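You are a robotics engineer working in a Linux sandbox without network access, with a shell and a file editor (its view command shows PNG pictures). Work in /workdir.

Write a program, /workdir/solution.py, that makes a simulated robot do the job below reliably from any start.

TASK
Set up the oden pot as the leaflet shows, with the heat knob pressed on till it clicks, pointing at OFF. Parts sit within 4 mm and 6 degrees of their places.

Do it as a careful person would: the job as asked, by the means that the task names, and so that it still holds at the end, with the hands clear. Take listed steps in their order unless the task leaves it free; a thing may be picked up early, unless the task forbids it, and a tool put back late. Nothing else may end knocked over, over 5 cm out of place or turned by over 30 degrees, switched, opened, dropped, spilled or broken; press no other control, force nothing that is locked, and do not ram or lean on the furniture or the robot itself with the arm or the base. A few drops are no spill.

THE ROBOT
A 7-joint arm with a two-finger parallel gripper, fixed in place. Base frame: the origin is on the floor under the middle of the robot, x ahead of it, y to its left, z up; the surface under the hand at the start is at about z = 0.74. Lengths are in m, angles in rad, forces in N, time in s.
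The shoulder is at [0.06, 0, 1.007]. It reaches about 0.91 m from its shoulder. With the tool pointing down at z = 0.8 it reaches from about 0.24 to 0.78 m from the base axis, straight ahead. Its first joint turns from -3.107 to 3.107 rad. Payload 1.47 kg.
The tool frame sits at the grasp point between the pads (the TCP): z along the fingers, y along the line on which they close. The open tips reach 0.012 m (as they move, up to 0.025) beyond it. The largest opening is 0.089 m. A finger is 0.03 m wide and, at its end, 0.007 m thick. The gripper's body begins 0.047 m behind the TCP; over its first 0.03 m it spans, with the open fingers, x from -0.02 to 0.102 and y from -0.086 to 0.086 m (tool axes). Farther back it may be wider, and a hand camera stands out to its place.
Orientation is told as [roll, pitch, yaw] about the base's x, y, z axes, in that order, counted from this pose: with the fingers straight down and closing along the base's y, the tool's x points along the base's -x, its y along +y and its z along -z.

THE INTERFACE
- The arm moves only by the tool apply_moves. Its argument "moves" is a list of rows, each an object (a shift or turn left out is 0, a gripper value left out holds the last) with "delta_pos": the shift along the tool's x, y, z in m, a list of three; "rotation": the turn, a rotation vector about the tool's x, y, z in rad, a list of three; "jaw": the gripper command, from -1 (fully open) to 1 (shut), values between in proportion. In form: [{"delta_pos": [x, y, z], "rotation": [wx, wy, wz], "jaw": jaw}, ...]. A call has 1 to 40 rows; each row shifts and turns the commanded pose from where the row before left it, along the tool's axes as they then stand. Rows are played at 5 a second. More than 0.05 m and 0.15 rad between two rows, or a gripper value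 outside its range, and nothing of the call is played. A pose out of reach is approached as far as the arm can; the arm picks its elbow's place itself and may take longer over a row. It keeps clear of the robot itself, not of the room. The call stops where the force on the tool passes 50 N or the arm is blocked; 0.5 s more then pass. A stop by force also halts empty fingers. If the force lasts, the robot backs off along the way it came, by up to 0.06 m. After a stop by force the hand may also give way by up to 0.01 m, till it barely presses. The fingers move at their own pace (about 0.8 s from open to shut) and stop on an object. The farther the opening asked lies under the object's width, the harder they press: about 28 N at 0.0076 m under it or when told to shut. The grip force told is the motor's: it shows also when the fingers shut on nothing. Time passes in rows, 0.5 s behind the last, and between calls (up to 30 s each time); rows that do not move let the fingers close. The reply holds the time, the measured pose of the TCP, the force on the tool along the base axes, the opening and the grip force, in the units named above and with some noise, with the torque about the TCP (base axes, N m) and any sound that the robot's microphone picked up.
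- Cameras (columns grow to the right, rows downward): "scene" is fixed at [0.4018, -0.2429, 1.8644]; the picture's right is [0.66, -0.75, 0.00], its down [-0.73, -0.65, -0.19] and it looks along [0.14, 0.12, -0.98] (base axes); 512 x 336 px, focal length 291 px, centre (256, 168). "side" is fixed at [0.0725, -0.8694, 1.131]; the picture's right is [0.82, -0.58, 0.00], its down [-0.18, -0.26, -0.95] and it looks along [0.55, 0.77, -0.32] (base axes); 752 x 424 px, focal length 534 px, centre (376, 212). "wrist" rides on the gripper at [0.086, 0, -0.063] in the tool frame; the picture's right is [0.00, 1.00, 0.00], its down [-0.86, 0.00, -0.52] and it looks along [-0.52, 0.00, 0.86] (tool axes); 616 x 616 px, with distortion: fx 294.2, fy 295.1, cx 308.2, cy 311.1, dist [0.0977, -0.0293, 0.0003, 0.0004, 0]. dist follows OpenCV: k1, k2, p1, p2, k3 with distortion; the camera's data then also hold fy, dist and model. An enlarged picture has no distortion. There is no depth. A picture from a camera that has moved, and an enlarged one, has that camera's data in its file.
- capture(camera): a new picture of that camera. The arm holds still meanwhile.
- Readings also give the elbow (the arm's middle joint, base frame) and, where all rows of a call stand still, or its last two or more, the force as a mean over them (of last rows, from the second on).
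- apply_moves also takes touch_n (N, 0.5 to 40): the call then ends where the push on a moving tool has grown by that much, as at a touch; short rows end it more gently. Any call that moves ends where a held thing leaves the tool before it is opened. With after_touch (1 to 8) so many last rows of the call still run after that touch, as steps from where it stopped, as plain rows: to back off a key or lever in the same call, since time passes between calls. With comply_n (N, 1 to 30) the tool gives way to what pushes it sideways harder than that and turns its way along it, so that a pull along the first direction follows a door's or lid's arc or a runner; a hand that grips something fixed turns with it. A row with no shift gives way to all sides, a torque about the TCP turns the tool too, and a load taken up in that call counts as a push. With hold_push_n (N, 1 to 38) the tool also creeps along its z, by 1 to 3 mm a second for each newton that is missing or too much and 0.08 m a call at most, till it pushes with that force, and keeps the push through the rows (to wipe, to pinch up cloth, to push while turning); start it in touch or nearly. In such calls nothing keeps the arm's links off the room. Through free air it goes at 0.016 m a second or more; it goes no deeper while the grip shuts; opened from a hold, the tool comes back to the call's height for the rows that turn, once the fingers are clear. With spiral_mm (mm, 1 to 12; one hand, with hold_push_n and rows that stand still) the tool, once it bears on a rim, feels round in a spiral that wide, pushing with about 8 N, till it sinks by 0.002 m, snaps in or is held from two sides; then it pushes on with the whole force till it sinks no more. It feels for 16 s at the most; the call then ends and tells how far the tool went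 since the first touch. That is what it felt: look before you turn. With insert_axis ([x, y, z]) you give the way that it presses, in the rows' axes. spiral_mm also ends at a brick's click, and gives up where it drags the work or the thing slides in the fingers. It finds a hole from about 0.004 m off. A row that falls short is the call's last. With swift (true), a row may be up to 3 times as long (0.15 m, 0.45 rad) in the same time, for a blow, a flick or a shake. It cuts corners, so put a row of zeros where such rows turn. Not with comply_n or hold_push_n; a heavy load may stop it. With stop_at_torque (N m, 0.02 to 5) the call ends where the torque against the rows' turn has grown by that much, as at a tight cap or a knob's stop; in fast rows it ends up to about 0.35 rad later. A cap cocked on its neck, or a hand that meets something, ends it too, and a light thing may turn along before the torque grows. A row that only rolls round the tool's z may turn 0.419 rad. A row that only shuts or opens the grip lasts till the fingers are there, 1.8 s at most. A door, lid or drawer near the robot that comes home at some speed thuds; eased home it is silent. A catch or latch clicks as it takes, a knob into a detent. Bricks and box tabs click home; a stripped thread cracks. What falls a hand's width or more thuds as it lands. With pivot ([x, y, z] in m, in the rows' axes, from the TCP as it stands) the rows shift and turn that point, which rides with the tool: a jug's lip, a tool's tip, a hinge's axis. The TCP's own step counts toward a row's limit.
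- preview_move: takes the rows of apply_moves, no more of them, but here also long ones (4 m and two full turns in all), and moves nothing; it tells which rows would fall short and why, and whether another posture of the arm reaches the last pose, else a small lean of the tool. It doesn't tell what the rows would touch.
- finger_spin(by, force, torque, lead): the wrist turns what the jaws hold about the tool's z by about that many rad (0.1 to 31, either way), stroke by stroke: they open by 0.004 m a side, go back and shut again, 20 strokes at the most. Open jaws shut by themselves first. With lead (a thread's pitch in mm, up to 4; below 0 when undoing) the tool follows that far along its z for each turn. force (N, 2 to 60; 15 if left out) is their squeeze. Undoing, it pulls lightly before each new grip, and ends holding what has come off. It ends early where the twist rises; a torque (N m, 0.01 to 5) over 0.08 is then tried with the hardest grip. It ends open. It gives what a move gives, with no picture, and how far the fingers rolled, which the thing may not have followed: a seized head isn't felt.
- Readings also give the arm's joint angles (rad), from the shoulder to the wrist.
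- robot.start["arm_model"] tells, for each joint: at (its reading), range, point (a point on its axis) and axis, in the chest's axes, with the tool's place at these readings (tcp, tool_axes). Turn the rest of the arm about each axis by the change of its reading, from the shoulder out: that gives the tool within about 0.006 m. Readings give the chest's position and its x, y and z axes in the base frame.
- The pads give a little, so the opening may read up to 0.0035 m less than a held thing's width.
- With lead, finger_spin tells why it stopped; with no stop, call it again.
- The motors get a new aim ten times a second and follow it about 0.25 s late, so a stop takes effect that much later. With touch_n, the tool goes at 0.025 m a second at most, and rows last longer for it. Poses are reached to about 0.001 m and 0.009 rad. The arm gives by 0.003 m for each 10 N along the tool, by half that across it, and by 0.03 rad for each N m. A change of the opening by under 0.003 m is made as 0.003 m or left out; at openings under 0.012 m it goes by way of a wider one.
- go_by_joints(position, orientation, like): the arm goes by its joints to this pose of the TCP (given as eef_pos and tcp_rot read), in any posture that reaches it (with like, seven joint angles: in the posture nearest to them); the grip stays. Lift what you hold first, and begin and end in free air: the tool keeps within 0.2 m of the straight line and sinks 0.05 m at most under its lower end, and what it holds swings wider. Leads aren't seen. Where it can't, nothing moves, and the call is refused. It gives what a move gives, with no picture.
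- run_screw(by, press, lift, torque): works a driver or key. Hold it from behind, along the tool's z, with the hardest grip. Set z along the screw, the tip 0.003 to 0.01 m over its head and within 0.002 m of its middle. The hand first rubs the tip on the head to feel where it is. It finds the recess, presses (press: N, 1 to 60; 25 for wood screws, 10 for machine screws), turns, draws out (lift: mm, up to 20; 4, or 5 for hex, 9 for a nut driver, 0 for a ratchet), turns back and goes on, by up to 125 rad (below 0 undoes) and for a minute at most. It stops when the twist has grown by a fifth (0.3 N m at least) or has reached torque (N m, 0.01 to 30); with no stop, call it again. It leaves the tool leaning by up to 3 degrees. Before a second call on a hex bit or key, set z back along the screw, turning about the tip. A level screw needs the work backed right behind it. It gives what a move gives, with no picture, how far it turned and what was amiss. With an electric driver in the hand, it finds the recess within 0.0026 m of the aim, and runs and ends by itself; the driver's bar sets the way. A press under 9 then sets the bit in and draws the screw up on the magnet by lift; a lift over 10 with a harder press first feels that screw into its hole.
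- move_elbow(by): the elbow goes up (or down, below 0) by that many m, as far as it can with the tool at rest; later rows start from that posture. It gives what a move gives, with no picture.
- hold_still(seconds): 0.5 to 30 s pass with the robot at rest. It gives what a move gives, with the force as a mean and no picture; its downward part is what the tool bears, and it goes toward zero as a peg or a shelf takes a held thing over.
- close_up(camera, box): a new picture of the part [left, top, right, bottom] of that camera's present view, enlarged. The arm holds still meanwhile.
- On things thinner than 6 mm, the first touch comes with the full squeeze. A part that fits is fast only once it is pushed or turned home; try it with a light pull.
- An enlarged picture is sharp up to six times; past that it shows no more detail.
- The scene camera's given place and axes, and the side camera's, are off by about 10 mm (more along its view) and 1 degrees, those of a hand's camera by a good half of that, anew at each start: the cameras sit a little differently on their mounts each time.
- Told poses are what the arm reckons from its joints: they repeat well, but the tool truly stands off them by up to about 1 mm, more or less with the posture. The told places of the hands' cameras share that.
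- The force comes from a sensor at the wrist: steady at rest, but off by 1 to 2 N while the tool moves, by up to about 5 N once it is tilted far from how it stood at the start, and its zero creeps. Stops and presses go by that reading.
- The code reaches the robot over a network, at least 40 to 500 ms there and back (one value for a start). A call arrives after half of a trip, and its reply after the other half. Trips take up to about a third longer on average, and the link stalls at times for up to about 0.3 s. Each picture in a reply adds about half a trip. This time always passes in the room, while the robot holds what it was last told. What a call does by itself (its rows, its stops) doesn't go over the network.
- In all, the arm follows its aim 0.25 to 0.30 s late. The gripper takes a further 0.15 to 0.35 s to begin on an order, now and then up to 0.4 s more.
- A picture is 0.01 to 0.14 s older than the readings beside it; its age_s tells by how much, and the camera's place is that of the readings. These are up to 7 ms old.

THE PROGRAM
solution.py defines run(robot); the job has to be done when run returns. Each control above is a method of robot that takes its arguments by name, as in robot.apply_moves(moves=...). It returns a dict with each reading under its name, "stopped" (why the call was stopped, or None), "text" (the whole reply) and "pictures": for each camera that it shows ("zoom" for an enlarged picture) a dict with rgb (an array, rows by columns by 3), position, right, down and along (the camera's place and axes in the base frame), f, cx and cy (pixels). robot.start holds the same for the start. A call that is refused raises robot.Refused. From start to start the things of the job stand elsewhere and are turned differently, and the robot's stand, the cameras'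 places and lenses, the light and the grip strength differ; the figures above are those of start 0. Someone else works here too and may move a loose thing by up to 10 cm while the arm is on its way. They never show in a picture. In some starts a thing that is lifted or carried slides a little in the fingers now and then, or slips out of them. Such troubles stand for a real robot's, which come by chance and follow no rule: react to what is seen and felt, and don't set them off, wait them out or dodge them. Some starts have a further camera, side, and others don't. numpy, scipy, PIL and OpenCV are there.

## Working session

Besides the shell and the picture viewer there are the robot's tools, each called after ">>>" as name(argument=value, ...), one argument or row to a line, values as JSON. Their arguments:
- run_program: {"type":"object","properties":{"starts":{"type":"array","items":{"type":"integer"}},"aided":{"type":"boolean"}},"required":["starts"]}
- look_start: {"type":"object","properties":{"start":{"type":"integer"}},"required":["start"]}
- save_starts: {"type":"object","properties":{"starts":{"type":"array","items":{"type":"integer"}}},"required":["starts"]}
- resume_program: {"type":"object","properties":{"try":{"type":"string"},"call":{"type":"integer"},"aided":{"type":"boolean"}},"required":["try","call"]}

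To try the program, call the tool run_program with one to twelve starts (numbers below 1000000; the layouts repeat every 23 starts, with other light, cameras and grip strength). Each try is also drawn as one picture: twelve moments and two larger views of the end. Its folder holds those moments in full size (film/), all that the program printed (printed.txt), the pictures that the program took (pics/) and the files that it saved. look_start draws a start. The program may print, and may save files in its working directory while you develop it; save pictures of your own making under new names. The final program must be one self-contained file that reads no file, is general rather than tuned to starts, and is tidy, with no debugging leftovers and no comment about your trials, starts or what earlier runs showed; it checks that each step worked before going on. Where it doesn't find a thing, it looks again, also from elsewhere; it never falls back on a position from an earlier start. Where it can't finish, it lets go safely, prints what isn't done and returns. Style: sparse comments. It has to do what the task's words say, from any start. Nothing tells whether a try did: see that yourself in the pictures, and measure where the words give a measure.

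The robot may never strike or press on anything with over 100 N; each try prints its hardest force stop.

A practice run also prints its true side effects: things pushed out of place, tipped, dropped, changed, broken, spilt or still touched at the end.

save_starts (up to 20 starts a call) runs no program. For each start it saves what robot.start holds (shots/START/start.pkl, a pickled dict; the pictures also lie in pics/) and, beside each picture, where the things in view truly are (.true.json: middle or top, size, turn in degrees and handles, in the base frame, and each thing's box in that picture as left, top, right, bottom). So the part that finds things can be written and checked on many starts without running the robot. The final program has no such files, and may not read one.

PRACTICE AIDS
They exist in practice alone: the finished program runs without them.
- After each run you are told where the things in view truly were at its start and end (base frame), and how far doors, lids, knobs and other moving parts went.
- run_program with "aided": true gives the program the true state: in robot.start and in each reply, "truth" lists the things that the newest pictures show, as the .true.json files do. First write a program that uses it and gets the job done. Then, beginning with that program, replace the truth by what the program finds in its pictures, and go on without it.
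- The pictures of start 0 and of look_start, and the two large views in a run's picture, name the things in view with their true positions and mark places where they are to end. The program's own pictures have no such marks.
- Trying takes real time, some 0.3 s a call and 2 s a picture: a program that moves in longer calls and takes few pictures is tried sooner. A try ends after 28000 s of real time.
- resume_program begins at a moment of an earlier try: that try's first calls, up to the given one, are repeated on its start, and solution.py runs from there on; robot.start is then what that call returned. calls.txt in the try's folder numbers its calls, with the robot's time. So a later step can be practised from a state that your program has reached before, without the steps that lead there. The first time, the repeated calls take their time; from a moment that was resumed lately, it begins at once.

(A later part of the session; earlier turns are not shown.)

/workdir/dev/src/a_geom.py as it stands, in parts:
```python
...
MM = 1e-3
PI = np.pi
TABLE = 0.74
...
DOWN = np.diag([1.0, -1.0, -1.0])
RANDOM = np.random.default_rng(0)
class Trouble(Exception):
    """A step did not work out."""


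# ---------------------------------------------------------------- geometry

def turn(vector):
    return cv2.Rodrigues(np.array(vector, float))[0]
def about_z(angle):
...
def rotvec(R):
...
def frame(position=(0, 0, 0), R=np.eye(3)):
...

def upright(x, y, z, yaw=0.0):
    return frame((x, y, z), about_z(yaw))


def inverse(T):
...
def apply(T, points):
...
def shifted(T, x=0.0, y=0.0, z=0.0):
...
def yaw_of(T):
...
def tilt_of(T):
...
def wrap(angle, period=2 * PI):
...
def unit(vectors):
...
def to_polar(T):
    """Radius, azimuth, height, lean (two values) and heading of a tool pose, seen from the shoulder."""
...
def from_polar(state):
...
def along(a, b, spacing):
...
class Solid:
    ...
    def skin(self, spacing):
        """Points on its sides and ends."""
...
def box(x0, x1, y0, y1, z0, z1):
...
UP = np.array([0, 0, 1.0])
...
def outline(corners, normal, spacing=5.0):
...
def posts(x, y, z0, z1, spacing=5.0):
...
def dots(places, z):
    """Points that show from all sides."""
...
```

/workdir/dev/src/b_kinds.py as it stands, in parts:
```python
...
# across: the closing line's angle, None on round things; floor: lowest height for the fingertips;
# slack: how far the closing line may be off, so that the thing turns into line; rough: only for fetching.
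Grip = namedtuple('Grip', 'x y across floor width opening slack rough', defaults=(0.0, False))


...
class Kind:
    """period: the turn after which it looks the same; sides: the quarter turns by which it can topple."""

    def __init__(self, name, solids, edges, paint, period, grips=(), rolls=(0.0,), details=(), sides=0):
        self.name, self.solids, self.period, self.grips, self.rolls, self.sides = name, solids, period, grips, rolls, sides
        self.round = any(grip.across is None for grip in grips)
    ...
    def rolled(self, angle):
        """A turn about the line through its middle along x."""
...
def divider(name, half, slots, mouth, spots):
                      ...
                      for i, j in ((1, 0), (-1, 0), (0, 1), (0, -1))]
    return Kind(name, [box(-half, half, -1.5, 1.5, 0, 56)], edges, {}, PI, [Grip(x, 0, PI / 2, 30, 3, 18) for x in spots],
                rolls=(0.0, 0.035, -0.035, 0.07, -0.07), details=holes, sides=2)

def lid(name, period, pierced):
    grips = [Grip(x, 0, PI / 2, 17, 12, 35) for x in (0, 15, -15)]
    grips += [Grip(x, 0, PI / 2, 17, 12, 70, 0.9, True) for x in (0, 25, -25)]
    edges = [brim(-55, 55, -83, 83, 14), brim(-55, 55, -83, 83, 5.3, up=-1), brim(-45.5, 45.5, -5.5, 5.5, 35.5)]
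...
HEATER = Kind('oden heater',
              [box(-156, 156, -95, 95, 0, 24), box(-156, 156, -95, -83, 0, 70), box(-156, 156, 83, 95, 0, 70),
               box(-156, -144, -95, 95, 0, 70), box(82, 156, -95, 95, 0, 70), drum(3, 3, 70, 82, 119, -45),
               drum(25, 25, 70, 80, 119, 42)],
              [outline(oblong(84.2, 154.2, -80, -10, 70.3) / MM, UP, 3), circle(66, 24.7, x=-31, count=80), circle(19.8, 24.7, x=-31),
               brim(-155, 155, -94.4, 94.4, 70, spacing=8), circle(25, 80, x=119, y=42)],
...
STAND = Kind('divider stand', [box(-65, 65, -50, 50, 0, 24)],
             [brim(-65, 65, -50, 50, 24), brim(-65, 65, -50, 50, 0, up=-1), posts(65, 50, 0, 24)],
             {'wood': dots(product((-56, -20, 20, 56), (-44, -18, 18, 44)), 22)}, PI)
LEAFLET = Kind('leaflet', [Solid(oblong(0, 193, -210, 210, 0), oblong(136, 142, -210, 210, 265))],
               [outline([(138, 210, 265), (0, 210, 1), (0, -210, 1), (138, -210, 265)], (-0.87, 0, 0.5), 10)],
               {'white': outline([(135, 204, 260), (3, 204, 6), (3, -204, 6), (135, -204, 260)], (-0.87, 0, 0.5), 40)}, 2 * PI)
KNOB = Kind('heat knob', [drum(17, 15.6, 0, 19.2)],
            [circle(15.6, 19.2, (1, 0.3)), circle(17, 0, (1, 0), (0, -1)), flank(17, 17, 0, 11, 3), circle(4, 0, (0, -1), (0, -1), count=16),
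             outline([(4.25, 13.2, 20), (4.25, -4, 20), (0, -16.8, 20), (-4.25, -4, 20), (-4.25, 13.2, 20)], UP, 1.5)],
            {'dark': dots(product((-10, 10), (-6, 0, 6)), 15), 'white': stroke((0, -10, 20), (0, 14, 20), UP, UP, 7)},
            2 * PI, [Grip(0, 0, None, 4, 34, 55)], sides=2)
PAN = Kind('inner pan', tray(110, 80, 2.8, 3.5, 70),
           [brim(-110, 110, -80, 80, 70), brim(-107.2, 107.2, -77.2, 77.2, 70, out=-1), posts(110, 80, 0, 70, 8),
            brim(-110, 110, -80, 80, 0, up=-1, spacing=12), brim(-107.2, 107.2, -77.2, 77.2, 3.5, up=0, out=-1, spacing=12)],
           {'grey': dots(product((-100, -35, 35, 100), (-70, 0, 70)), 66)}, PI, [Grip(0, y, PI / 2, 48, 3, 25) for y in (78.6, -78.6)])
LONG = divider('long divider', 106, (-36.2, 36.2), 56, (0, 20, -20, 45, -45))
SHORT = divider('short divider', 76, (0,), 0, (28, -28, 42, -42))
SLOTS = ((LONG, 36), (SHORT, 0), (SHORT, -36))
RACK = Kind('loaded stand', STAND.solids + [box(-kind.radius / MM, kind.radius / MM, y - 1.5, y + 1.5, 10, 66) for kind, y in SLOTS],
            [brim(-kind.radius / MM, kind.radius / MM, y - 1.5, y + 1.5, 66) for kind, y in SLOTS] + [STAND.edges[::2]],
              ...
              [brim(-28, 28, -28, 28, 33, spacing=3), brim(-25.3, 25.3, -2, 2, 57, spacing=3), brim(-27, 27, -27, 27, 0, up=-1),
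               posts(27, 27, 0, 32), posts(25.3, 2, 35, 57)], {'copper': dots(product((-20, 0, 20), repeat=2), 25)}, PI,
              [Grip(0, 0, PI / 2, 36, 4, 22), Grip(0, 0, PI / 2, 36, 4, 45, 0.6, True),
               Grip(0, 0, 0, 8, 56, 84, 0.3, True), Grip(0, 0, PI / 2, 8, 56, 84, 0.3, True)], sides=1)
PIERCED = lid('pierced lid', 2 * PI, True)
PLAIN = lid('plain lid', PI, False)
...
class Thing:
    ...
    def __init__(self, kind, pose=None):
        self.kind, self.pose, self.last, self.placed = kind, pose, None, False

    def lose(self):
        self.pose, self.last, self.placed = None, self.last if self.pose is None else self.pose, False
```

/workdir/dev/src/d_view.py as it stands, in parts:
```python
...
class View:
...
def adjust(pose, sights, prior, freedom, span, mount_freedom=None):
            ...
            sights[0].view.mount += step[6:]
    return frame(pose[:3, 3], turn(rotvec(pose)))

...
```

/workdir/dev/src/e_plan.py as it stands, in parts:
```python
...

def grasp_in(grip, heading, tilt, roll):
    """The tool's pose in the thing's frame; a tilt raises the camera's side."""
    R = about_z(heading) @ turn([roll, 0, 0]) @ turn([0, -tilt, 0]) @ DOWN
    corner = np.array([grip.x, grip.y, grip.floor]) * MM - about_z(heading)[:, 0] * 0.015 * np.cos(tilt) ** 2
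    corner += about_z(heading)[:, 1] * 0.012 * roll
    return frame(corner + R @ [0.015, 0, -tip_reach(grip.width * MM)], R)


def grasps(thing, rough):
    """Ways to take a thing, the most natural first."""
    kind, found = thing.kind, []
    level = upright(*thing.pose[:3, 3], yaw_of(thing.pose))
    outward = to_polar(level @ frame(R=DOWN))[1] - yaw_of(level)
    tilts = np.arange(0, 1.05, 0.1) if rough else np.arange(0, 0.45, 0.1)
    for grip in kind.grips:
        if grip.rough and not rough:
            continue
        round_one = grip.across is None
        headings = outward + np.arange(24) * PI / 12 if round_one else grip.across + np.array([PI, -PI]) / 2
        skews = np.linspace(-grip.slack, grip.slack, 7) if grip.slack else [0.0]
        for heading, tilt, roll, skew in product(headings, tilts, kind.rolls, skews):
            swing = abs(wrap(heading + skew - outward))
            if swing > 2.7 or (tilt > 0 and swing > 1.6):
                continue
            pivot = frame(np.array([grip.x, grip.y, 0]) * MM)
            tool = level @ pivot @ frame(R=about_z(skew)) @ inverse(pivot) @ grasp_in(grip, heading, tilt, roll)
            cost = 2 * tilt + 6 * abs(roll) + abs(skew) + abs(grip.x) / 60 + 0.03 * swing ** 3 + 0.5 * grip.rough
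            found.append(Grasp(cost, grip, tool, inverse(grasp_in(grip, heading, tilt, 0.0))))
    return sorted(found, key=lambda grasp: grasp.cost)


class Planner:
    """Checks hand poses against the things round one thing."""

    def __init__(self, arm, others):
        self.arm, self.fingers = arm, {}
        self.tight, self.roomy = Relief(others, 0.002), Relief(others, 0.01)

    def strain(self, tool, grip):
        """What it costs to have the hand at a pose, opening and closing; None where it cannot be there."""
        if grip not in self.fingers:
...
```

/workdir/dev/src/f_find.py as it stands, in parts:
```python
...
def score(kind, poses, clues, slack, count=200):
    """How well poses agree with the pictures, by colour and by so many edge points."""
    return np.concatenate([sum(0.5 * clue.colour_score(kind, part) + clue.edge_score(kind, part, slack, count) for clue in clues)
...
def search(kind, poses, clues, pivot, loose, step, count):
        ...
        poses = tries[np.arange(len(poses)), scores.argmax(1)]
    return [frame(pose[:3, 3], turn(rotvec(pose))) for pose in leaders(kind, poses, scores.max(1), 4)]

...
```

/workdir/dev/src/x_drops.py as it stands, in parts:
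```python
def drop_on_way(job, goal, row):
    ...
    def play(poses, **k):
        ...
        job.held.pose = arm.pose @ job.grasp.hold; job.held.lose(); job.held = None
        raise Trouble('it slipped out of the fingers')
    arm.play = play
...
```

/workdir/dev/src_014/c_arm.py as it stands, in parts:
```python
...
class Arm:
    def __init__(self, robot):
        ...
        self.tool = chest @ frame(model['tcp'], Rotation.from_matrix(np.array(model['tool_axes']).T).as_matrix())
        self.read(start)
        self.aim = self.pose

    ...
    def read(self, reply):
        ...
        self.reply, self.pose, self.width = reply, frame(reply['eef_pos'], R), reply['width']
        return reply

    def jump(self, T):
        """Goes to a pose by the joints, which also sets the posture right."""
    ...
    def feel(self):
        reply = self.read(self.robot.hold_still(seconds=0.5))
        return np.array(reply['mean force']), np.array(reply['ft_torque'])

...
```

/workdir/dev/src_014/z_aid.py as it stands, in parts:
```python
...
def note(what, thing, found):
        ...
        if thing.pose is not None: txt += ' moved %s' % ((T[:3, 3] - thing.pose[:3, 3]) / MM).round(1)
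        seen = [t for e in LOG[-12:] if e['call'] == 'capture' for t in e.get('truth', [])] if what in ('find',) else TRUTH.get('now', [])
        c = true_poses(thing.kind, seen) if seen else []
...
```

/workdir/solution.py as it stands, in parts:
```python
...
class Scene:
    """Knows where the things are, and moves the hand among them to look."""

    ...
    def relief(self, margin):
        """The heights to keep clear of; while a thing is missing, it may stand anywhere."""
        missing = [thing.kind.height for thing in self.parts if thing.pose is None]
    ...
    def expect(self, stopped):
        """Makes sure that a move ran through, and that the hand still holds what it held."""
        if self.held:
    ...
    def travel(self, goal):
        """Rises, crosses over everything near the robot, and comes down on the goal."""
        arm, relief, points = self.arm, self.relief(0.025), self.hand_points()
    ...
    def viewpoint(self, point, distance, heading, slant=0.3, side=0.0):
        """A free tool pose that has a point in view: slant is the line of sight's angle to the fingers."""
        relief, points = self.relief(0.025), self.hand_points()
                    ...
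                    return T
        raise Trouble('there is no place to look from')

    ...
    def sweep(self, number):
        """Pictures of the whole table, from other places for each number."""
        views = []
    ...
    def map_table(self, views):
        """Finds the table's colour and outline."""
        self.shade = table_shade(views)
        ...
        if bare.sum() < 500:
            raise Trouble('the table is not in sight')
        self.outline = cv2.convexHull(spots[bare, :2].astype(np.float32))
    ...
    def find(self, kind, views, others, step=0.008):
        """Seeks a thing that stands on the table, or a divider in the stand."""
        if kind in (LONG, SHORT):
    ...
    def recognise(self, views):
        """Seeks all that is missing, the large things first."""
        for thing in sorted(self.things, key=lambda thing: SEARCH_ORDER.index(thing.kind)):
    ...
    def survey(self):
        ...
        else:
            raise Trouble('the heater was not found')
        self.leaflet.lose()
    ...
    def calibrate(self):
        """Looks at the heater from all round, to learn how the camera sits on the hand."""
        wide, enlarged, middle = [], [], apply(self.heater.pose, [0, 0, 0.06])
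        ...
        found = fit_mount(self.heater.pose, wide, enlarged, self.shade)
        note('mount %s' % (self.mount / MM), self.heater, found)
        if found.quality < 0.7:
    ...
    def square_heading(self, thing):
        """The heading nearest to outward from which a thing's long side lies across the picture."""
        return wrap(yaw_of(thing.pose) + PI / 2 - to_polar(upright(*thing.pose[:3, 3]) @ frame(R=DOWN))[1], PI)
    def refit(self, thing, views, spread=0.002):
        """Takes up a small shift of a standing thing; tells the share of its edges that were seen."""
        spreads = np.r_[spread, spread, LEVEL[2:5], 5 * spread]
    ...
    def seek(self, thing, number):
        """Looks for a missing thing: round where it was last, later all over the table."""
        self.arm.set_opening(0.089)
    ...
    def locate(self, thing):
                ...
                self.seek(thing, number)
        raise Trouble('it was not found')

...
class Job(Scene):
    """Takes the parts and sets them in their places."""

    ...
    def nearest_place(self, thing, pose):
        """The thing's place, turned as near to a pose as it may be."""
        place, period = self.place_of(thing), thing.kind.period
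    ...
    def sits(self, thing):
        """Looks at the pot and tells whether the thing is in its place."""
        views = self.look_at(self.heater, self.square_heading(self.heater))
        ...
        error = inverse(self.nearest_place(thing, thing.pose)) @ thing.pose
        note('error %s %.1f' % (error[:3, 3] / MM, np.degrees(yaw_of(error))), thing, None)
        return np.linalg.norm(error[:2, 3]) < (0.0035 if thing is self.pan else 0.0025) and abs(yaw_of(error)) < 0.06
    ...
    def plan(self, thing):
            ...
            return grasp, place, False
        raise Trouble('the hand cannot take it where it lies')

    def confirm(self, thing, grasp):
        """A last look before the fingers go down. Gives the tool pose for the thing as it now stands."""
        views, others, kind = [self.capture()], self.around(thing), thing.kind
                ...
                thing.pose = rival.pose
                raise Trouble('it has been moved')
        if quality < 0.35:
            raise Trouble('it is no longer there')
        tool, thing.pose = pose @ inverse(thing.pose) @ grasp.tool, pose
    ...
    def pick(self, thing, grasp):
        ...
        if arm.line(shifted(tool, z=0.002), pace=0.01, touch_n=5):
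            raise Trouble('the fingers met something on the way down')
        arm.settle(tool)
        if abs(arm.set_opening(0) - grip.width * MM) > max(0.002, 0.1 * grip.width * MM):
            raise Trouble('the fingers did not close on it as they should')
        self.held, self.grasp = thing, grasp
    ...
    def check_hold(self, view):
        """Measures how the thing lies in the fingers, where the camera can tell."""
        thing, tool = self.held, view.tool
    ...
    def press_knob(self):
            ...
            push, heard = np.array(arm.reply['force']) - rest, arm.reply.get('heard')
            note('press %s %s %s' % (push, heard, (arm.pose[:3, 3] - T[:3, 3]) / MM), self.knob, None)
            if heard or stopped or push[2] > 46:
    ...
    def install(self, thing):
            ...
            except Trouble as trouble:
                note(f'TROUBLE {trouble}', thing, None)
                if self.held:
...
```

View /workdir/pics/b.png

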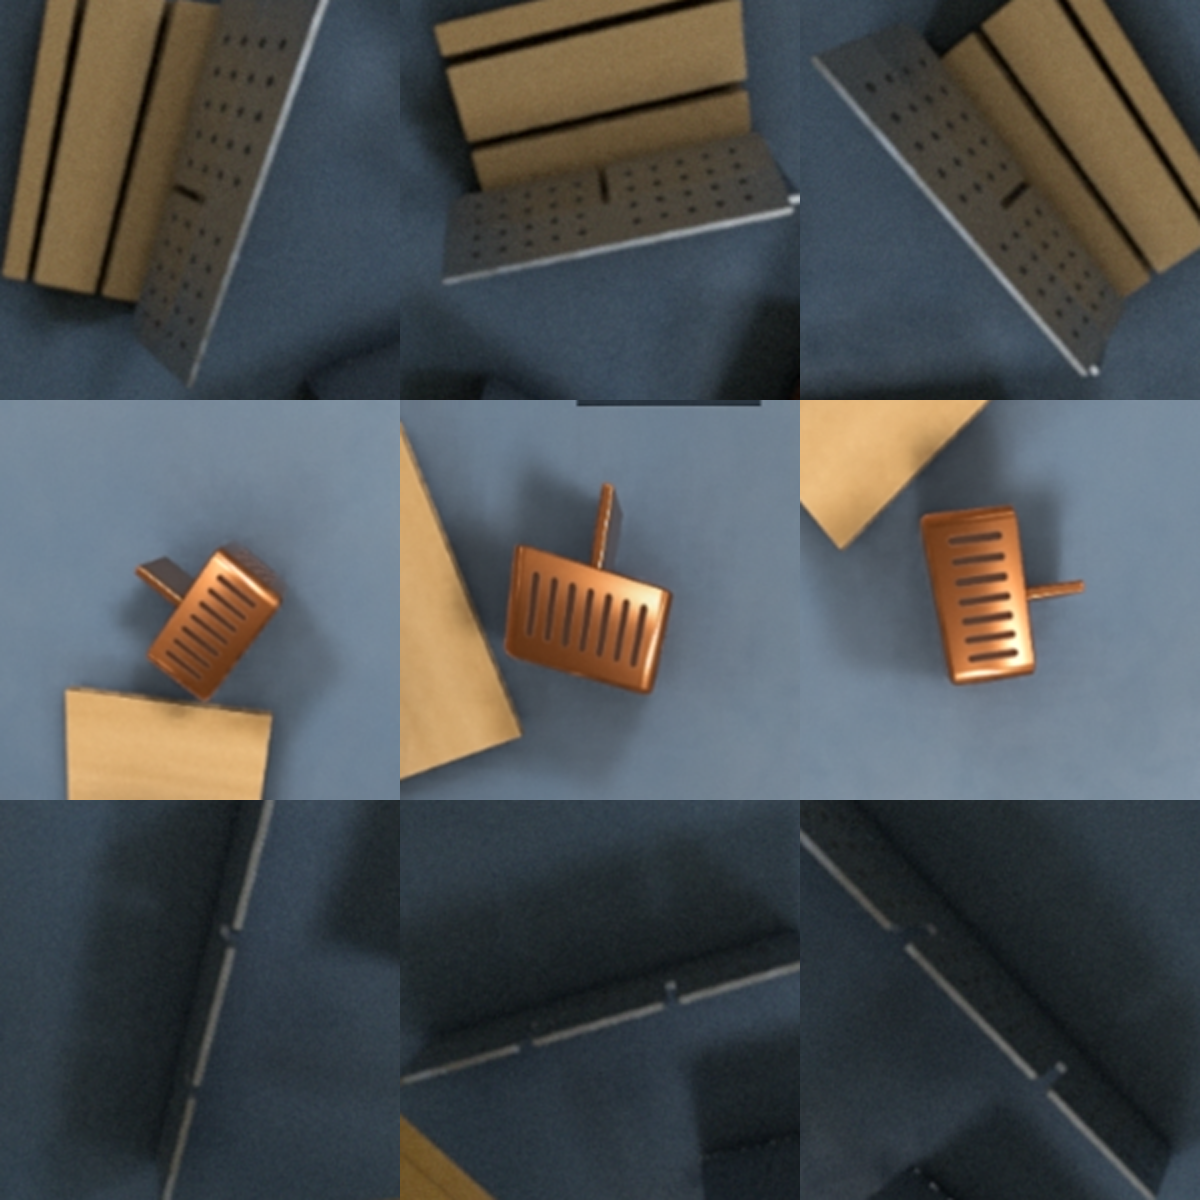

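```bash
cd /workdir/dev; python - <<'E'
def sub(f,a,b,n=1):
    s=open(f).read(); assert a in s,(f,a); open(f,'w').write(s.replace(a,b) if n==0 else s.replace(a,b,n))
K='src/b_kinds.py'
sub(K,"""# slack: how far the closing line may be off, so that the thing turns into line; rough: only for fetching.
Grip = namedtuple('Grip', 'x y across floor width opening slack rough', defaults=(0.0, False))
""","""# slack: how far the closing line may be off, so that the thing turns into line; rough: a cost, on grips that
# only serve to set it down elsewhere; side: the roll about x after which this is a grip from above.
Grip = namedtuple('Grip', 'x y across floor width opening slack rough side', defaults=(0.0, 0.0, 0.0))
""")
sub(K,"""    return Kind(name, [box(-half, half, -1.5, 1.5, 0, 56)], edges, {}, PI, [Grip(x, 0, PI / 2, 30, 3, 18) for x in spots],
""","""    grips = [Grip(x, 0, PI / 2, 30, 3, 18) for x in spots]
    grips += [Grip(x, 0, PI / 2, floor, 3, 18, 0, floor / 20 - 1, side)
              for x, floor, side in product((0, 42, -42, half - 24, 24 - half, half - 10, 10 - half), (30, 41, 49), (0, PI))]
    grips += [Grip(x, 0, PI / 2, 27.7, 56, 68, 0, 2, side) for x, side in product((0, 20, -20, 45, -45), (PI / 2, -PI / 2))]
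    return Kind(name, [box(-half, half, -1.5, 1.5, 0, 56)], edges, {}, PI, grips,
""")
sub(K,"0.9, True)","0.9, 0.5)")
sub(K,"0.6, True)","0.6, 0.5)")
sub(K,"0.3, True)","0.3, 0.5)",0)
sub(K,"[Grip(0, 0, None, 4, 34, 55)], sides=2)","[Grip(0, 0, None, 4, 34, 55), Grip(0, 0, None, 3, 34, 55, 0, 0.5, PI)], sides=2)")
sub(K,"{'copper': dots(product((-20, 0, 20), repeat=2), 25)}, PI,","\n              {'copper': np.vstack([dots(product((-20, 20), repeat=2), z) for z in (6, 25)] + [dots([(-18, 0), (0, 0), (18, 0)], 48)])}, PI,")
sub(K,"posts(25.3, 2, 35, 57)], \n","posts(25.3, 2, 35, 57)],\n")
sub(K,"        self.kind, self.pose, self.last, self.placed = kind, pose, None, False\n","        self.kind, self.pose, self.last, self.placed, self.failed_holds = kind, pose, None, False, []\n")
sub(K,"\n\nFENCE =","\nFENCE =")
sub(K,"        self.pose, self.last, self.placed = None, self.last if self.pose is None else self.pose, False\n\n","        self.pose, self.last, self.placed = None, self.last if self.pose is None else self.pose, False\n\n\n")
P='src/e_plan.py'
s=open(P).read()
a=s.index("def grasp_in")
s=s[:a]+'''def grasp_in(grip, heading, tilt, roll):
    """The tool's pose in the frame of a grip; a tilt raises the camera's side."""
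    flat, sign = about_z(heading), np.copysign(0.015, tilt)
    R = flat @ turn([roll, 0, 0]) @ turn([0, -tilt, 0]) @ DOWN
    corner = np.array([grip.x, grip.y, grip.floor]) * MM + flat @ [-sign * np.cos(tilt) ** 2, 0.012 * roll, 0]
    return frame(corner + R @ [sign, 0, -tip_reach(grip.width * MM)], R)


def grasps(thing, rough):
    """Ways to take a thing, the most natural first."""
    kind, pose, found = thing.kind, thing.pose, []
    fallen, rolls = tilt_of(pose) > 0.2, [0.0]
    if kind in (LONG, SHORT) and tilt_of(pose) < 0.1:
        pose, rolls = upright(*pose[:3, 3], yaw_of(pose)), [0.0, 0.035, -0.035, 0.07, -0.07]
    for grip in kind.grips:
        base = pose @ kind.rolled(grip.side)
        pinch = grip.side % PI > 0
        if (grip.rough and not rough) or base[2, 2] < (0.93 if pinch else -0.5):
            continue
        tilts = np.arange(5) / 10 if not rough else [0.0] if pinch else np.arange(-16, 17) / 10 if fallen else np.arange(11) / 10
        if grip.across is not None:
            headings = grip.across + np.array([PI, -PI]) / 2
        elif tilt_of(base) > 0.2:
            headings = np.arctan2(base[2, 1], base[2, 0]) + np.array([0, PI])
        else:
            headings = to_polar(base @ frame(R=DOWN))[1] - yaw_of(base) + np.arange(24) * PI / 12
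        skews = np.linspace(-grip.slack, grip.slack, 7) if grip.slack else [0.0]
        pivot = frame(np.array([grip.x, grip.y, 0]) * MM)
        for heading, tilt, roll, skew in product(headings, tilts, rolls, skews):
            tool = base @ pivot @ frame(R=about_z(skew)) @ inverse(pivot) @ grasp_in(grip, heading, tilt, roll)
            hold = inverse(kind.rolled(grip.side) @ grasp_in(grip, heading, tilt, 0.0))
            x, y, z = apply(hold, kind.skin).T
            if tool[2, 2] > 0.05 or np.any((z < -0.043) & (x > -0.05) & (x < 0.11) & (abs(y) < 0.09)):
                continue
            swing = abs(to_polar(tool)[5])
            cost = abs(tilt) + np.arccos(-tool[2, 2].clip(-1, 1)) + 5 * abs(roll) + abs(skew) + abs(grip.x) / 60
            if swing < 2.7 and not any(np.allclose(hold, failed) for failed in thing.failed_holds):
                found.append(Grasp(cost + 0.03 * swing ** 3 + grip.rough, grip, tool, hold))
    return sorted(found, key=lambda grasp: grasp.cost)


def way_out(tool):
    """The direction in which open fingers leave what is between them."""
    slope = tool[2, 1]
    return UP if abs(slope) < 0.09 else unit(UP - slope * tool[:3, 1]) if abs(slope) < 0.5 else -tool[:3, 2]


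class Planner:
    """Checks hand poses against the things round one thing."""

    def __init__(self, arm, others):
        self.arm, self.fingers = arm, {}
        self.tight, self.roomy = Relief(others, 0.002), Relief(others, 0.01)

    def strain(self, tool, grip):
        """What it costs to have the hand at a pose, opening and closing; None where it cannot be there."""
        if grip not in self.fingers:
            self.fingers[grip] = np.vstack([solid.skin(0.005) for width in (grip.width, grip.opening)
                                            for solid in finger_solids(width * MM)])
        way = way_out(tool)
        path = [tool] if way is UP else [shifted(tool, *(way * back)) for back in (0, 0.017, 0.034, 0.05)]
        for T in path:
            if T[2, 2] > 0.05 or self.roomy.gap(apply(T, PALM)) < 0.005 or self.tight.gap(apply(T, self.fingers[grip])) < 0.001:
                return None
        joints = self.arm.solve(tool)
        if joints is None or self.arm.solve(shifted(path[-1], z=0.015)) is None:
            return None
        if self.roomy.gap(self.arm.link_points(joints)) < 0.005:
            return None
        return 0.03 * abs(joints[6]) ** 3 + 0.3 * (self.roomy.gap(apply(tool, self.fingers[grip])) < 0.001)

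    def transfer(self, thing, places, rough=False, limit=np.inf):
        """The best grasp and the place among those given that it can bring the thing to."""
        best = (limit, None, None)
        for grasp in grasps(thing, rough):
            if grasp.cost >= best[0]:
                break
            pick = self.strain(grasp.tool, grasp.grip)
            if pick is None:
                continue
            for place in places(grasp):
                put = self.strain(place @ inverse(grasp.hold), grasp.grip)
                if put is not None and grasp.cost + pick + put < best[0]:
                    best = (grasp.cost + pick + put, grasp, place)
        return best[1:]


def variants(kind, pose):
    """The poses that count as the same for a thing of this kind."""
    return [pose @ frame(R=about_z(a)) for a in np.arange(0, 2 * PI - 0.01, kind.period or PI / 6)]


'''
open(P,'w').write(s)
sub(K,"grips=(), rolls=(0.0,), details=(), sides=0)","grips=(), details=(), sides=0)")
sub(K,"self.grips, self.rolls, self.sides = name, solids, period, grips, rolls, sides","self.grips, self.sides = name, solids, period, grips, sides")
sub(K,"PI, grips,\n                rolls=(0.0, 0.035, -0.035, 0.07, -0.07), details","PI, grips, details")
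F='src/f_find.py'
s=open(F).read().lstrip('\n'); open(F,'w').write(s)
A='src/c_arm.py'
sub(A,"        self.read(start)\n","        self.sounds = []\n        self.read(start)\n")
sub(A,"        return reply\n\n    def jump","        self.sounds += [reply['heard']] if reply.get('heard') else []\n        return reply\n\n    def jump")
sub(A,"""        reply = self.read(self.robot.hold_still(seconds=0.5))
        return np.array(reply['mean force']), np.array(reply['ft_torque'])""","""        return np.array(self.read(self.robot.hold_still(seconds=0.5))['mean force'])""")
E
cat > src/g_job.py <<'E'


# ---------------------------------------------------------------- the scene

SEARCH_ORDER = (HEATER, LEAFLET, PAN, PIERCED, PLAIN, STAND, LONG, SHORT, BASKET, WARMER, MUSTARD, KNOB)
THREE_SIDES = ((-1.5, 0.5, 0.0), (0.0, 0.2, 0.7), (1.5, 0.5, 0.0))  # heading, slant and lean


class Scene:
    """Knows where the things are, and moves the hand among them to look."""

    def __init__(self, robot):
        self.robot, self.arm, self.mount = robot, Arm(robot), np.zeros(6)
        self.heater, self.leaflet, self.stand = Thing(HEATER), Thing(LEAFLET), Thing(STAND)
        self.parts = [Thing(kind) for kind in (KNOB, PAN, LONG, SHORT, SHORT, BASKET, PIERCED, PLAIN, WARMER, MUSTARD)]
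        self.knob, self.pan, self.pierced = self.parts[0], self.parts[1], self.parts[6]
        self.things = [self.heater, self.leaflet, self.stand] + self.parts
        self.held, self.grasp, self.fences = None, None, []
        self.shade, self.outline, self.spots = None, None, None

    def around(self, *left_out):
        return [thing for thing in self.things if thing.pose is not None and thing not in left_out]

    def relief(self, margin):
        """The heights to keep clear of; while a thing is missing, it may stand anywhere."""
        missing = [thing.kind.height for thing in self.parts if thing.pose is None]
        return Relief(self.around(self.held) + self.fences, margin, TABLE + max(missing, default=0))

    # ---- moving

    def hand_points(self):
        points = [PALM] + [solid.skin(0.012) for solid in finger_solids(self.arm.width)]
        return np.vstack(points + ([apply(self.grasp.hold, self.held.kind.skin)] if self.held else []))

    def expect(self, stopped):
        """Makes sure that a move ran through, and that the hand still holds what it held."""
        if self.held:
            self.held.pose = self.arm.pose @ self.grasp.hold
            if self.arm.width < 0.4 * self.grasp.grip.width * MM or 'left the tool' in (self.arm.reply['stopped'] or ''):
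                back = (self.grasp.tool - self.arm.pose)[:2, 3]
                self.held.pose = shifted(self.held.pose, *(unit(back) * min(np.linalg.norm(back), 0.05)))
                self.held.lose()
                self.held = None
                raise Trouble('it slipped out of the fingers')
        if stopped:
            raise Trouble(stopped)

    def travel(self, goal):
        """Rises, crosses over everything near the robot, and comes down on the goal."""
        arm, relief, points = self.arm, self.relief(0.025), self.hand_points()
        start, end = to_polar(arm.aim), to_polar(goal)
        height = min(start[2], end[2])
        for _ in range(6):
            first, last = [state if state[2] >= height else to_polar(arm.within_reach(from_polar(np.r_[state[:2], height, state[3:]])))
                           for state in (start, end)]
            middle = [first, last]
            if abs(first[1] - last[1]) > 0.25 or abs(first[5] - last[5]) > 0.6:
                middle[1:1] = [np.r_[0.6, state[1:3], state[3:5] / 2, state[5]] for state in (first, last) if state[0] > 0.63]
            gaps = [relief.gap(apply(T, points)) for T in [from_polar(first)] + spread(middle, 0.03)]
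            for joints in [arm.solve(from_polar(state)) for state in middle]:
                gaps += [] if joints is None else [relief.gap(arm.link_points(joints))]
            if min(gaps) > 0.018:
                break
            height += min(0.021 - min(gaps), 0.1)
        self.expect(arm.play(spread([start] + middle + [end], 0.032 if self.held else 0.046)))
        self.expect(arm.settle(goal))

    def viewpoint(self, point, distance, heading, slant=0.3, lean=0.0, side=0.0):
        """A free tool pose that has a point in view: slant is the line of sight's angle to the fingers."""
        relief, points = self.relief(0.025), self.hand_points()
        azimuth = to_polar(frame(point, DOWN))[1]
        options = product((0, 0.05, 0.1, 0.16, 0.24), (0, 0.1, -0.1, 0.2, -0.2, 0.3, 0.45, 0.6, 0.75, 0.9), (1, 0.5, 0), (0, 0.25))
        options = sorted(options, key=lambda o: 8 * o[0] + abs(o[1] - lean) + abs(heading) * (1 - o[2]) + 2 * o[3])
        for more, outward, share, ahead in options:
            sight = unit(np.array([-np.tan(slant - ahead), np.tan(side), 1]))
            R = from_polar([0, azimuth, 0, 0, -outward, share * np.clip(heading, -2.3, 2.3)])[:3, :3]
            T = frame(point - R @ (CAMERA[:3, 3] + (distance + more) * sight), R)
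            if 0.23 < to_polar(T)[0] < 0.7 + 0.08 * outward and relief.gap(apply(T, points)) > 0.025:
                joints = self.arm.solve(T)
                if joints is not None and joints[3] > 0.85 and joints[5] > 0.25:
                    return T
        raise Trouble('there is no place to look from')

    # ---- looking

    def capture(self):
        return View(self.robot.capture(camera='wrist')['pictures']['wrist'], self.mount, self.arm.pose, self.arm.width)

    def enlarge(self, view, thing):
        pixels = view.project(apply(thing.pose, thing.kind.skin))
        low, high = pixels.min(0).clip(0, view.size), pixels.max(0).clip(0, view.size)
        half = np.clip((high - low).max() / 2 + 15, 60, view.size.min() / 2)
        middle = ((low + high) / 2).clip(half, view.size - half)
        reply = self.robot.close_up(camera='wrist', box=[int(v) for v in np.r_[middle - half, middle + half]])
        return View(reply['pictures']['zoom'], self.mount, view.tool, view.width)

    def look_at(self, thing, heading, slant=0.3, lean=0.0):
        """A wide and an enlarged view of a thing."""
        kind = thing.kind
        point = apply(thing.pose, [0, 0, kind.height * 0.8])
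        self.travel(self.viewpoint(point, max(0.17, 2.1 * kind.radius), heading, slant, lean))
        view = self.capture()
        return [view, self.enlarge(view, thing)]

    def sweep(self, number):
        """Pictures of the whole table, from other places for each number."""
        views = []
        radius, height, lean, azimuths = ((0.5, 0.44, 0.45, (0.6, -0.1, -0.8)), (0.6, 0.38, 0.6, (-0.9, -0.45, 0.1, 0.5)),
                                          (0.4, 0.36, 0.3, (0.8, 0.25, -0.4, -1.0)))[number % 3]
        for azimuth in azimuths:
            T = from_polar([radius, azimuth, TABLE + height, 0, -lean, 0])
            if self.shade is not None or views or not self.arm.jump(T):
                self.travel(T)
            views.append(self.capture())
        return views

    def map_table(self, views):
        """Finds the table's colour and outline."""
        self.shade = table_shade(views)
        x, y = np.meshgrid(np.arange(0.1, 1.2, 0.012), np.arange(-0.95, 0.95, 0.012))
        spots = np.c_[x.ravel(), y.ravel(), np.full(x.size, TABLE)]
        bare = np.any([view.clues(self.shade).besides([]).bare(spots) for view in views], axis=0)
        bare = cv2.morphologyEx(bare.reshape(x.shape).astype(np.uint8), cv2.MORPH_OPEN, np.ones((5, 5))).ravel() > 0
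        if bare.sum() < 500:
            raise Trouble('the table is not in sight')
        self.outline = cv2.convexHull(spots[bare, :2].astype(np.float32))
        self.spots = np.array([spot for spot in spots if self.inset(spot) > 0 and np.hypot(*spot[:2]) < 1.05])
        corners = cv2.boxPoints(cv2.minAreaRect(self.outline))
        for a, b in zip(corners, np.roll(corners, -1, 0)):
            out = (a + b) / 2 - corners.mean(0)
            if abs(out[1]) > abs(out[0]):
                self.fences.append(Thing(FENCE, upright(*(a + b) / 2, TABLE, np.arctan2(out[1], out[0]))))

    def inset(self, spot):
        return cv2.pointPolygonTest(self.outline, (float(spot[0]), float(spot[1])), True)

    def find(self, kind, views, others, step=0.008):
        """Seeks a thing that stands on the table, or a divider in the stand."""
        if kind in (LONG, SHORT):
            if self.stand.pose is None:
                return NOTHING
            steps = [[x, y * MM, 0.01, roll, 0, 0] for x in np.arange(-0.04, 0.041, 0.004) for _, y in SLOTS for roll in (-0.07, 0, 0.07)]
            return match(kind, self.stand.pose @ nudges(np.array(steps)), views, others, self.shade, SLOTTED, step=0.003)
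        yaws = np.arange(-0.9, 0.9, 0.06) if kind is LEAFLET else None
        return match(kind, uprights(kind, self.spots, yaws), views, others, self.shade, step=step)

    def find_fallen(self, thing, views):
        """Seeks a thing in any pose, mostly near where it was last."""
        kind, others = thing.kind, self.around()
        near = (thing.last @ kind.middle)[:2, 3] + RANDOM.normal(size=(160000, 2)) * RANDOM.choice([0.03, 0.07, 0.14], (160000, 1))
        far = RANDOM.choice(self.spots, 60000)[:, :2] + RANDOM.uniform(-0.006, 0.006, (60000, 2))
        poses = tumbled(kind, np.vstack([near, far]), yaw_of(thing.last), Relief(others, 0.002))
        return match(kind, poses, views, others, self.shade, FREE, count=60)

    def recognise(self, views):
        """Seeks all that is missing, the large things first."""
        for thing in sorted(self.things, key=lambda thing: SEARCH_ORDER.index(thing.kind)):
            if thing.pose is None:
                loaded = thing is self.stand and all(part.pose is None for part in self.parts[2:5])
                found = self.find(RACK if loaded else thing.kind, views, self.around())
                note('find', thing, found)
                if thing in self.parts and thing.last is not None:
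                    fallen = self.find_fallen(thing, views)
                    note('find fallen', thing, fallen)
                    found = fallen if fallen.merit() > found.merit() + 0.3 else found
                if found.score > 0.45 and found.quality > 0.3:
                    thing.pose = found.pose

    def survey(self):
        views = self.sweep(0)
        self.map_table(views)
        for number in range(1, 5):
            found = self.find(HEATER, views[-4:], [], step=0.015)
            if found.score > 0.5:
                self.heater.pose = found.pose
                self.leaflet.pose = self.find(LEAFLET, views[-4:], [], step=0.015).pose
                if self.calibrate():
                    break
            views = self.sweep(number)
        else:
            raise Trouble('the heater was not found')
        self.leaflet.lose()
        for number in (1, 2, None):
            self.recognise(views)
            if number is None or len(self.around()) == len(self.things):
                break
            views = self.sweep(number)

    def calibrate(self):
        """Looks at the heater from all round, to learn how the camera sits on the hand."""
        wide, enlarged, middle = [], [], apply(self.heater.pose, [0, 0, 0.06])
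        for heading, distance, slant, side in ((-2.0, 0.3, 0.3, 0), (-1.0, 0.4, 0.1, 0.45), (0, 0.25, 0.55, 0),
                                               (0, 0.42, 0.3, -0.5), (1.0, 0.4, 0.0, 0), (2.0, 0.3, 0.3, 0)):
            self.travel(self.viewpoint(middle, distance, heading, slant, side=side))
            wide.append(self.capture())
            enlarged.append(self.enlarge(wide[-1], self.heater))
        found = fit_mount(self.heater.pose, wide, enlarged, self.shade)
        note('mount %s' % (self.mount / MM), self.heater, found)
        if found.quality < 0.7:
            self.mount[:] = 0
            return False
        self.heater.pose = found.pose
        return True

    def square_heading(self, thing):
        """The heading nearest to outward from which a thing's long side lies across the picture."""
        return wrap(yaw_of(thing.pose) + PI / 2 - to_polar(upright(*thing.pose[:3, 3]) @ frame(R=DOWN))[1], PI)

    def refit(self, thing, views, spread=0.002):
        """Takes up a small shift of a standing thing; tells the share of its edges that were seen."""
        spreads = np.r_[spread, spread, LEVEL[2:5], 5 * spread]
        pose, quality = fit(thing.kind, thing.pose, views, self.around(thing), (thing.pose, spreads))
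        note('refit', thing, Match(0, quality, pose))
        if quality > 0.4:
            thing.pose = pose
        return quality

    def move_pot(self, pose):
        """Takes a new pose for the heater, and the parts in it along."""
        change = pose @ inverse(self.heater.pose)
        for thing in [self.heater] + [part for part in self.parts if part.placed]:
            thing.pose = straight(change @ thing.pose)

    def follow_pot(self, views):
        """Measures the heater and the pan anew; tells whether they were about where they had been."""
        heater = Thing(HEATER, self.heater.pose)
        others = self.around(self.heater)
        pose, quality = fit(HEATER, heater.pose, views, others, (heater.pose, LEVEL * [0.15, 0.15, 1, 1, 1, 0.05]))
        note('pot', heater, Match(0, quality, pose))
        if quality > 0.4:
            self.move_pot(pose)
        return max(quality, self.refit(self.pan, views) if self.pan.placed else 0) > 0.4

    def find_pot(self):
        """Looks for the heater where it is not as expected."""
        for side in THREE_SIDES:
            views, others = self.look_at(self.heater, *side), [thing for thing in self.around(self.heater) if not thing.placed]
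            if self.follow_pot(views):
                return
            found = match(HEATER, scatter(HEATER, self.heater.pose, 0.108, 0.012), views[:1], others, self.shade, step=0.012)
            note('find pot', self.heater, found)
            if found.quality > 0.45:
                return self.move_pot(found.pose)
        raise Trouble('the heater was not found again')

    def measure(self, thing):
        """Finds the exact pose of a thing that is about where it was expected. Gives the views, if it is there."""
        kind, pose, others = thing.kind, thing.pose, self.around(thing)
        standing = tilt_of(pose) < 0.01 and abs(pose[2, 3] - TABLE) < 0.001
        slotted = kind in (LONG, SHORT) and tilt_of(pose) < 0.16 and abs(pose[2, 3] - TABLE - 0.01) < 0.002
        if standing or slotted:
            views = self.look_at(thing, self.square_heading(thing) if kind in (LONG, SHORT, PAN) else 0)
            poses = scatter(kind, pose, 0.012) if standing else pose @ nudges(np.outer(np.arange(-12, 13), np.eye(6)[0]) * MM)
            found = match(kind, poses, views, others, self.shade, LEVEL if standing else SLOTTED, step=0.004, count=12)
            note('measure', thing, found)
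            if found.quality > 0.45 and found.quality + found.score / 2 > 1.0:
                thing.pose = found.pose
                return views
        views = [view for side in THREE_SIDES for view in self.look_at(thing, *side)]
        shakes = nudges(RANDOM.normal(size=(600, 6)) * [0.005, 0.005, 0.005, 0.1, 0.05, 2 if kind is KNOB else 0.05])
        found = match(kind, pose @ kind.middle @ shakes @ inverse(kind.middle), views[1::2], others, self.shade, FREE, 0.004, 12)
        note('measure free', thing, found)
        if found.quality > 0.4 and found.quality + found.score / 3 > 0.8:
            thing.pose = found.pose
            return views
        return None

    def seek(self, thing, number):
        """Looks for a missing thing: round where it was last, later all over the table."""
        self.arm.set_opening(0.089)
        if thing.last is None or number % 2:
            views = self.sweep(number)
        else:
            views, point = [], np.r_[(thing.last @ thing.kind.middle)[:2, 3], TABLE + 0.04]
            for heading, slant, lean in THREE_SIDES:
                self.travel(self.viewpoint(point, 0.32 + 0.04 * number, heading + 0.25 * number, 0.8 * slant, lean))
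                views.append(self.capture())
        self.recognise(views)
        if self.recheck(views):
            self.recognise(views)

    def recheck(self, views):
        """Forgets the poses of the loose things that the pictures show to be gone, and gives those things."""
        gone = []
        for thing in self.around(self.heater, self.leaflet):
            kind, pose, others = thing.kind, thing.pose, self.around(thing)
            if not thing.placed and sum(len(view.shown(kind, pose, others)) for view in views) > 0.3 * len(kind.edges):
                if fit(kind, pose, views, others, (pose, FREE / 8), spans=(0.004, 0.002, 0.001))[1] < 0.25:
                    note('gone', thing, None)
                    gone.append(thing)
        for thing in gone:
            thing.lose()
        return gone

    def locate(self, thing):
        """Measures a thing, and makes sure of those near it. Gives the views."""
        for number in range(6):
            views = thing.pose is not None and self.measure(thing)
            if views:
                for other in self.recheck(views[::2]):
                    if other.pose is None:
                        self.seek(other, 0)
                if thing.pose is not None:
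                    return views
            thing.lose()
            if number < 5:
                self.seek(thing, number)
        raise Stuck('it was not found')


# ---------------------------------------------------------------- the job

PAD = frame((0, 0, 0.012))


class Job(Scene):
    """Takes the parts and sets them in their places."""

    # ---- places

    def place_of(self, thing):
        heater, kind = self.heater.pose, thing.kind
        if kind in (KNOB, PAN, MUSTARD):
            spot = {KNOB: (119, -45, 71), PAN: (-31, 0, 24), MUSTARD: (119, 42, 70)}[kind]
            return heater @ frame(np.array(spot) * MM)
        if kind is WARMER:
            return upright(*apply(self.pierced.pose, np.array([-16.3, 39.3, 0]) * MM)[:2], TABLE + 27.5 * MM)
        pan = self.nearest_place(self.pan, heater)
        pan = upright(*self.pan.pose[:2, 3], pan[2, 3], yaw_of(heater) + wrap(yaw_of(self.pan.pose) - yaw_of(heater), PI))
        if kind is SHORT:
            return pan @ upright((36.2 if thing is self.parts[3] else -36.2) * MM, 0, 3.5 * MM, PI / 2)
        spot = {LONG: (0, 0, 3.5), BASKET: (72.3, -39.4, 3.5), PIERCED: (-56.3, 0, 65), PLAIN: (56.3, 0, 65)}[kind]
        return pan @ frame(np.array(spot) * MM)

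    def nearest_place(self, thing, pose):
        """The thing's place, turned as near to a pose as it may be."""
        place, period = self.place_of(thing), thing.kind.period
        twist = yaw_of(pose) - yaw_of(place)
        return place @ frame(R=about_z(twist - (wrap(twist, period) if period else 0)))

    def misfit(self, thing):
        return inverse(self.nearest_place(thing, thing.pose)) @ thing.pose

    def in_place(self, thing, height=0.001):
        error, guided = self.misfit(thing), thing.kind not in (BASKET, PIERCED, PLAIN)
        note('error %s %.1f' % (error[:3, 3] / MM, np.degrees(yaw_of(error))), thing, None)
        return (np.linalg.norm(error[:2, 3]) < (0.0035 if guided else 0.0022) and abs(error[2, 3]) < height
                and tilt_of(error) < 0.08 and abs(yaw_of(error)) < (0.3 if thing is self.knob else 0.06))

    def sits(self, thing):
        """Looks at the pot and tells whether the thing is in its place."""
        kind, views = thing.kind, self.look_at(self.heater, self.square_heading(self.heater))
        self.follow_pot(views)
        place = self.nearest_place(thing, thing.pose)
        views, others = [views[0], self.enlarge(views[0], Thing(kind, place))], self.around(thing)
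        if kind is WARMER:
            self.refit(self.pierced, views[:1])
        level, quality = fit(kind, place, views, others, (place, LEVEL / 4))
        free = fit(kind, level, views, others, (level @ kind.middle, FREE / 4))
        note('check free %.2f' % free[1], thing, Match(0, quality, level))
        if quality > max(0.5, free[1] - 0.1):
            thing.pose = level
            if self.in_place(thing):
                return True
        self.follow_pot(self.locate(thing)[::2])
        return self.in_place(thing, 0.003)

    def perches(self, kind):
        """Poses in which a divider lies across a corner of the pan, with an edge free to be taken by its faces."""
        poses = []
        for x, y, twist, shift, roll, end in product((1, -1), (1, -1), (0, 0.3, -0.3), (15, -15), (1, -1), (0, PI)):
            corner = self.pan.pose @ upright(0.11 * x, 0.08 * y, 0.0715, np.arctan2(y, x))
            middle = corner @ upright(-0.032, shift * MM, 0, PI / 2 + twist + end)
            poses.append(middle @ inverse(kind.middle) @ kind.rolled(roll * PI / 2))
        return poses

    def free_places(self, thing, planner):
        """Where a grasp could set a thing down, so that it is easier to take from there."""
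        kind, relief = thing.kind, Relief(self.around(thing), thing.kind.radius + 0.03)
        spots = [from_polar([radius, azimuth, TABLE, 0, 0, 0])[:3, 3]
                 for radius in np.arange(0.36, 0.66, 0.03) for azimuth in np.arange(-1.0, 1.0, 0.06)]
        spots = [spot for spot in spots if relief.gap(spot[None]) > -0.001 and self.inset(spot) > kind.radius + 0.03]
        spots.sort(key=lambda spot: np.linalg.norm(spot - thing.pose[:3, 3]))
        spots, inverted = spots[:15] + spots[15::4], kind is KNOB and tilt_of(thing.pose) > 2.2
        poses = [upright(*spot, yaw) for spot in spots for yaw in np.arange(16) * PI / 8]
        perches = self.perches(kind) if kind in (LONG, SHORT) else []
        goals, verdicts = variants(kind, self.place_of(thing)), {}

        def easy(number, place):
            if number not in verdicts:
                limit = 3.5 if number >= len(poses) else 1.0
                verdicts[number] = inverted or planner.transfer(Thing(kind, place), lambda _: goals, limit=limit)[0]
            return verdicts[number]

        def places(grasp):
            options = np.array(poses + perches).reshape(-1, 4, 4)
            if inverted:
                axis = grasp.hold[1, :3]
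                lying = frame((0, 0, kind.radius), turn(axis * np.sign(np.cross(axis, UP) @ grasp.hold[2, :3]) * -PI / 2))
                options = options @ lying @ inverse(kind.middle)
            tools = options @ inverse(grasp.hold)
            costs = 4 * np.linalg.norm(tools[:, :3, 3] - grasp.tool[:3, 3], axis=1) - (tools[:, :3, :3] * grasp.tool[:3, :3]).sum((1, 2)) / 4
            for number in np.argsort(costs):
                if verdicts.get(number, True) and planner.strain(tools[number], grasp.grip) is not None and easy(number, options[number]):
                    return [options[number]]
            return []
        return places

    # ---- handling

    def plan(self, thing):
        """A grasp, and a place to set the thing down at if it cannot go straight to its own."""
        planner = Planner(self.arm, self.around(thing) + self.fences)
        if not thing.kind.round or tilt_of(thing.pose) < 0.2:
            goals = variants(thing.kind, self.place_of(thing))
            grasp, place = planner.transfer(thing, lambda _: goals)
            if grasp:
                return grasp, place, True
        return *planner.transfer(thing, self.free_places(thing, planner), rough=True), False

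    def confirm(self, thing, grasp):
        """A last look before the fingers go down. Gives the tool pose for the thing as it now stands."""
        views, others, kind = [self.capture()], self.around(thing), thing.kind
        freedom = (upright(*grasp.tool[:3, 3]), np.array([0.0015, 0.0015, 0.0003, 0.003, 0.003, 0.02]))
        pose, quality = fit(kind, thing.pose, views, others, freedom)
        note('confirm', thing, Match(0, quality, pose))
        if quality < 0.72 and tilt_of(pose) < 0.01:
            rival = match(kind, scatter(kind, thing.pose, 0.104, 0.008), views, others, self.shade, count=12)
            note('rival', thing, rival)
            if rival.quality > quality + 0.1 and np.linalg.norm(rival.pose[:3, 3] - pose[:3, 3]) > 0.002:
                thing.pose = rival.pose
                raise Trouble('it has been moved')
        if quality < 0.3:
            raise Trouble('it is no longer there')
        tool, thing.pose = pose @ inverse(thing.pose) @ grasp.tool, pose
        return frame(tool[:3, 3], about_z(wrap(yaw_of(tool @ inverse(grasp.tool))) * bool(kind.period)) @ grasp.tool[:3, :3])

    def take(self, thing, grasp):
        """Closes the fingers on a thing."""
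        arm, grip, tool, way = self.arm, grasp.grip, grasp.tool, way_out(grasp.tool)
        arm.set_opening(grip.opening * MM)
        top = apply(thing.pose, thing.kind.skin)[:, 2].max()
        tips = apply(tool, np.vstack([solid.corners for solid in finger_solids(arm.width)]))[:, 2].min()
        above = arm.within_reach(shifted(tool, *(way * (top - tips + 0.025 if way is UP else 0.05))))
        self.travel(above)
        if tilt_of(thing.pose) < 0.2:
            tool = self.confirm(thing, grasp)
            above = shifted(above, *(tool - grasp.tool)[:3, 3])
            arm.line(above)
        blocked = arm.line(shifted(tool, *(0.002 * way)), pace=0.01, touch_n=5)
        if not blocked and grip.side % PI:
            # A flat plate is taken with the fingertips just over what it lies on.
            arm.line(shifted(tool, z=-0.006), pace=0.004, touch_n=5)
            tool = frame(arm.pose[:3, 3] + UP * (tip_reach(grip.width * MM) - tip_reach(arm.width) + 0.0005), tool[:3, :3])
        if not blocked:
            arm.settle(tool)
            if abs(arm.set_opening(0) - grip.width * MM) < max(0.002, 0.1 * grip.width * MM):
                self.held, self.grasp = thing, grasp
                return
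        thing.failed_holds.append(grasp.hold)
        arm.set_opening(grip.opening * MM)
        arm.line(above, pace=0.015)
        raise Trouble('the fingers met something on the way' if blocked else 'the fingers did not close on it as they should')

    def pick(self, thing, grasp):
        self.take(thing, grasp)
        way = way_out(grasp.tool) if abs(grasp.tool[2, 1]) < 0.5 else UP
        self.expect(self.arm.line(shifted(self.arm.aim, *(0.015 * way)), pace=0.006))

    def check_hold(self, view):
        """Measures how the thing lies in the fingers, where the camera can tell."""
        thing, tool = self.held, view.tool
        if thing.kind not in (PAN, LONG, SHORT, BASKET):
            freedom, before = (tool @ PAD, np.array([0.002, 0.0005, 0.004, 0.004, 0.05, 0.01])), tool @ self.grasp.hold
            fits = [(*fit(thing.kind, shifted(before, z=-drop), [view], [], freedom, before, (0.003, 0.002, 0.0012, 0.0008, 0.0005)), drop)
                    for drop in (0, 0.003, 0.006, 0.01)]
            pose, quality, _ = max(fits, key=lambda found: found[1] - 3 * found[2])
            note('hold', thing, Match(0, quality, pose))
            if quality > 0.45:
                thing.pose, self.grasp = pose, self.grasp._replace(hold=inverse(tool) @ pose)

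    def over(self, thing, place):
        """The tool pose that holds a thing just clear above a place."""
        lift = 0.016 - Relief(self.around(thing), 0.01).gap(apply(place, thing.kind.skin))
        return shifted(place @ inverse(self.grasp.hold), z=lift)

    def put(self, thing, place):
        """Sets the held thing in its own place; tells whether it went in."""
        for _ in range(3):
            self.travel(self.over(thing, place))
            view = self.capture()
            self.check_hold(view)
            if not self.follow_pot([view]):
                self.find_pot()
                self.travel(self.over(thing, self.nearest_place(thing, place)))
            elif thing.kind is WARMER:
                self.refit(self.pierced, [view])
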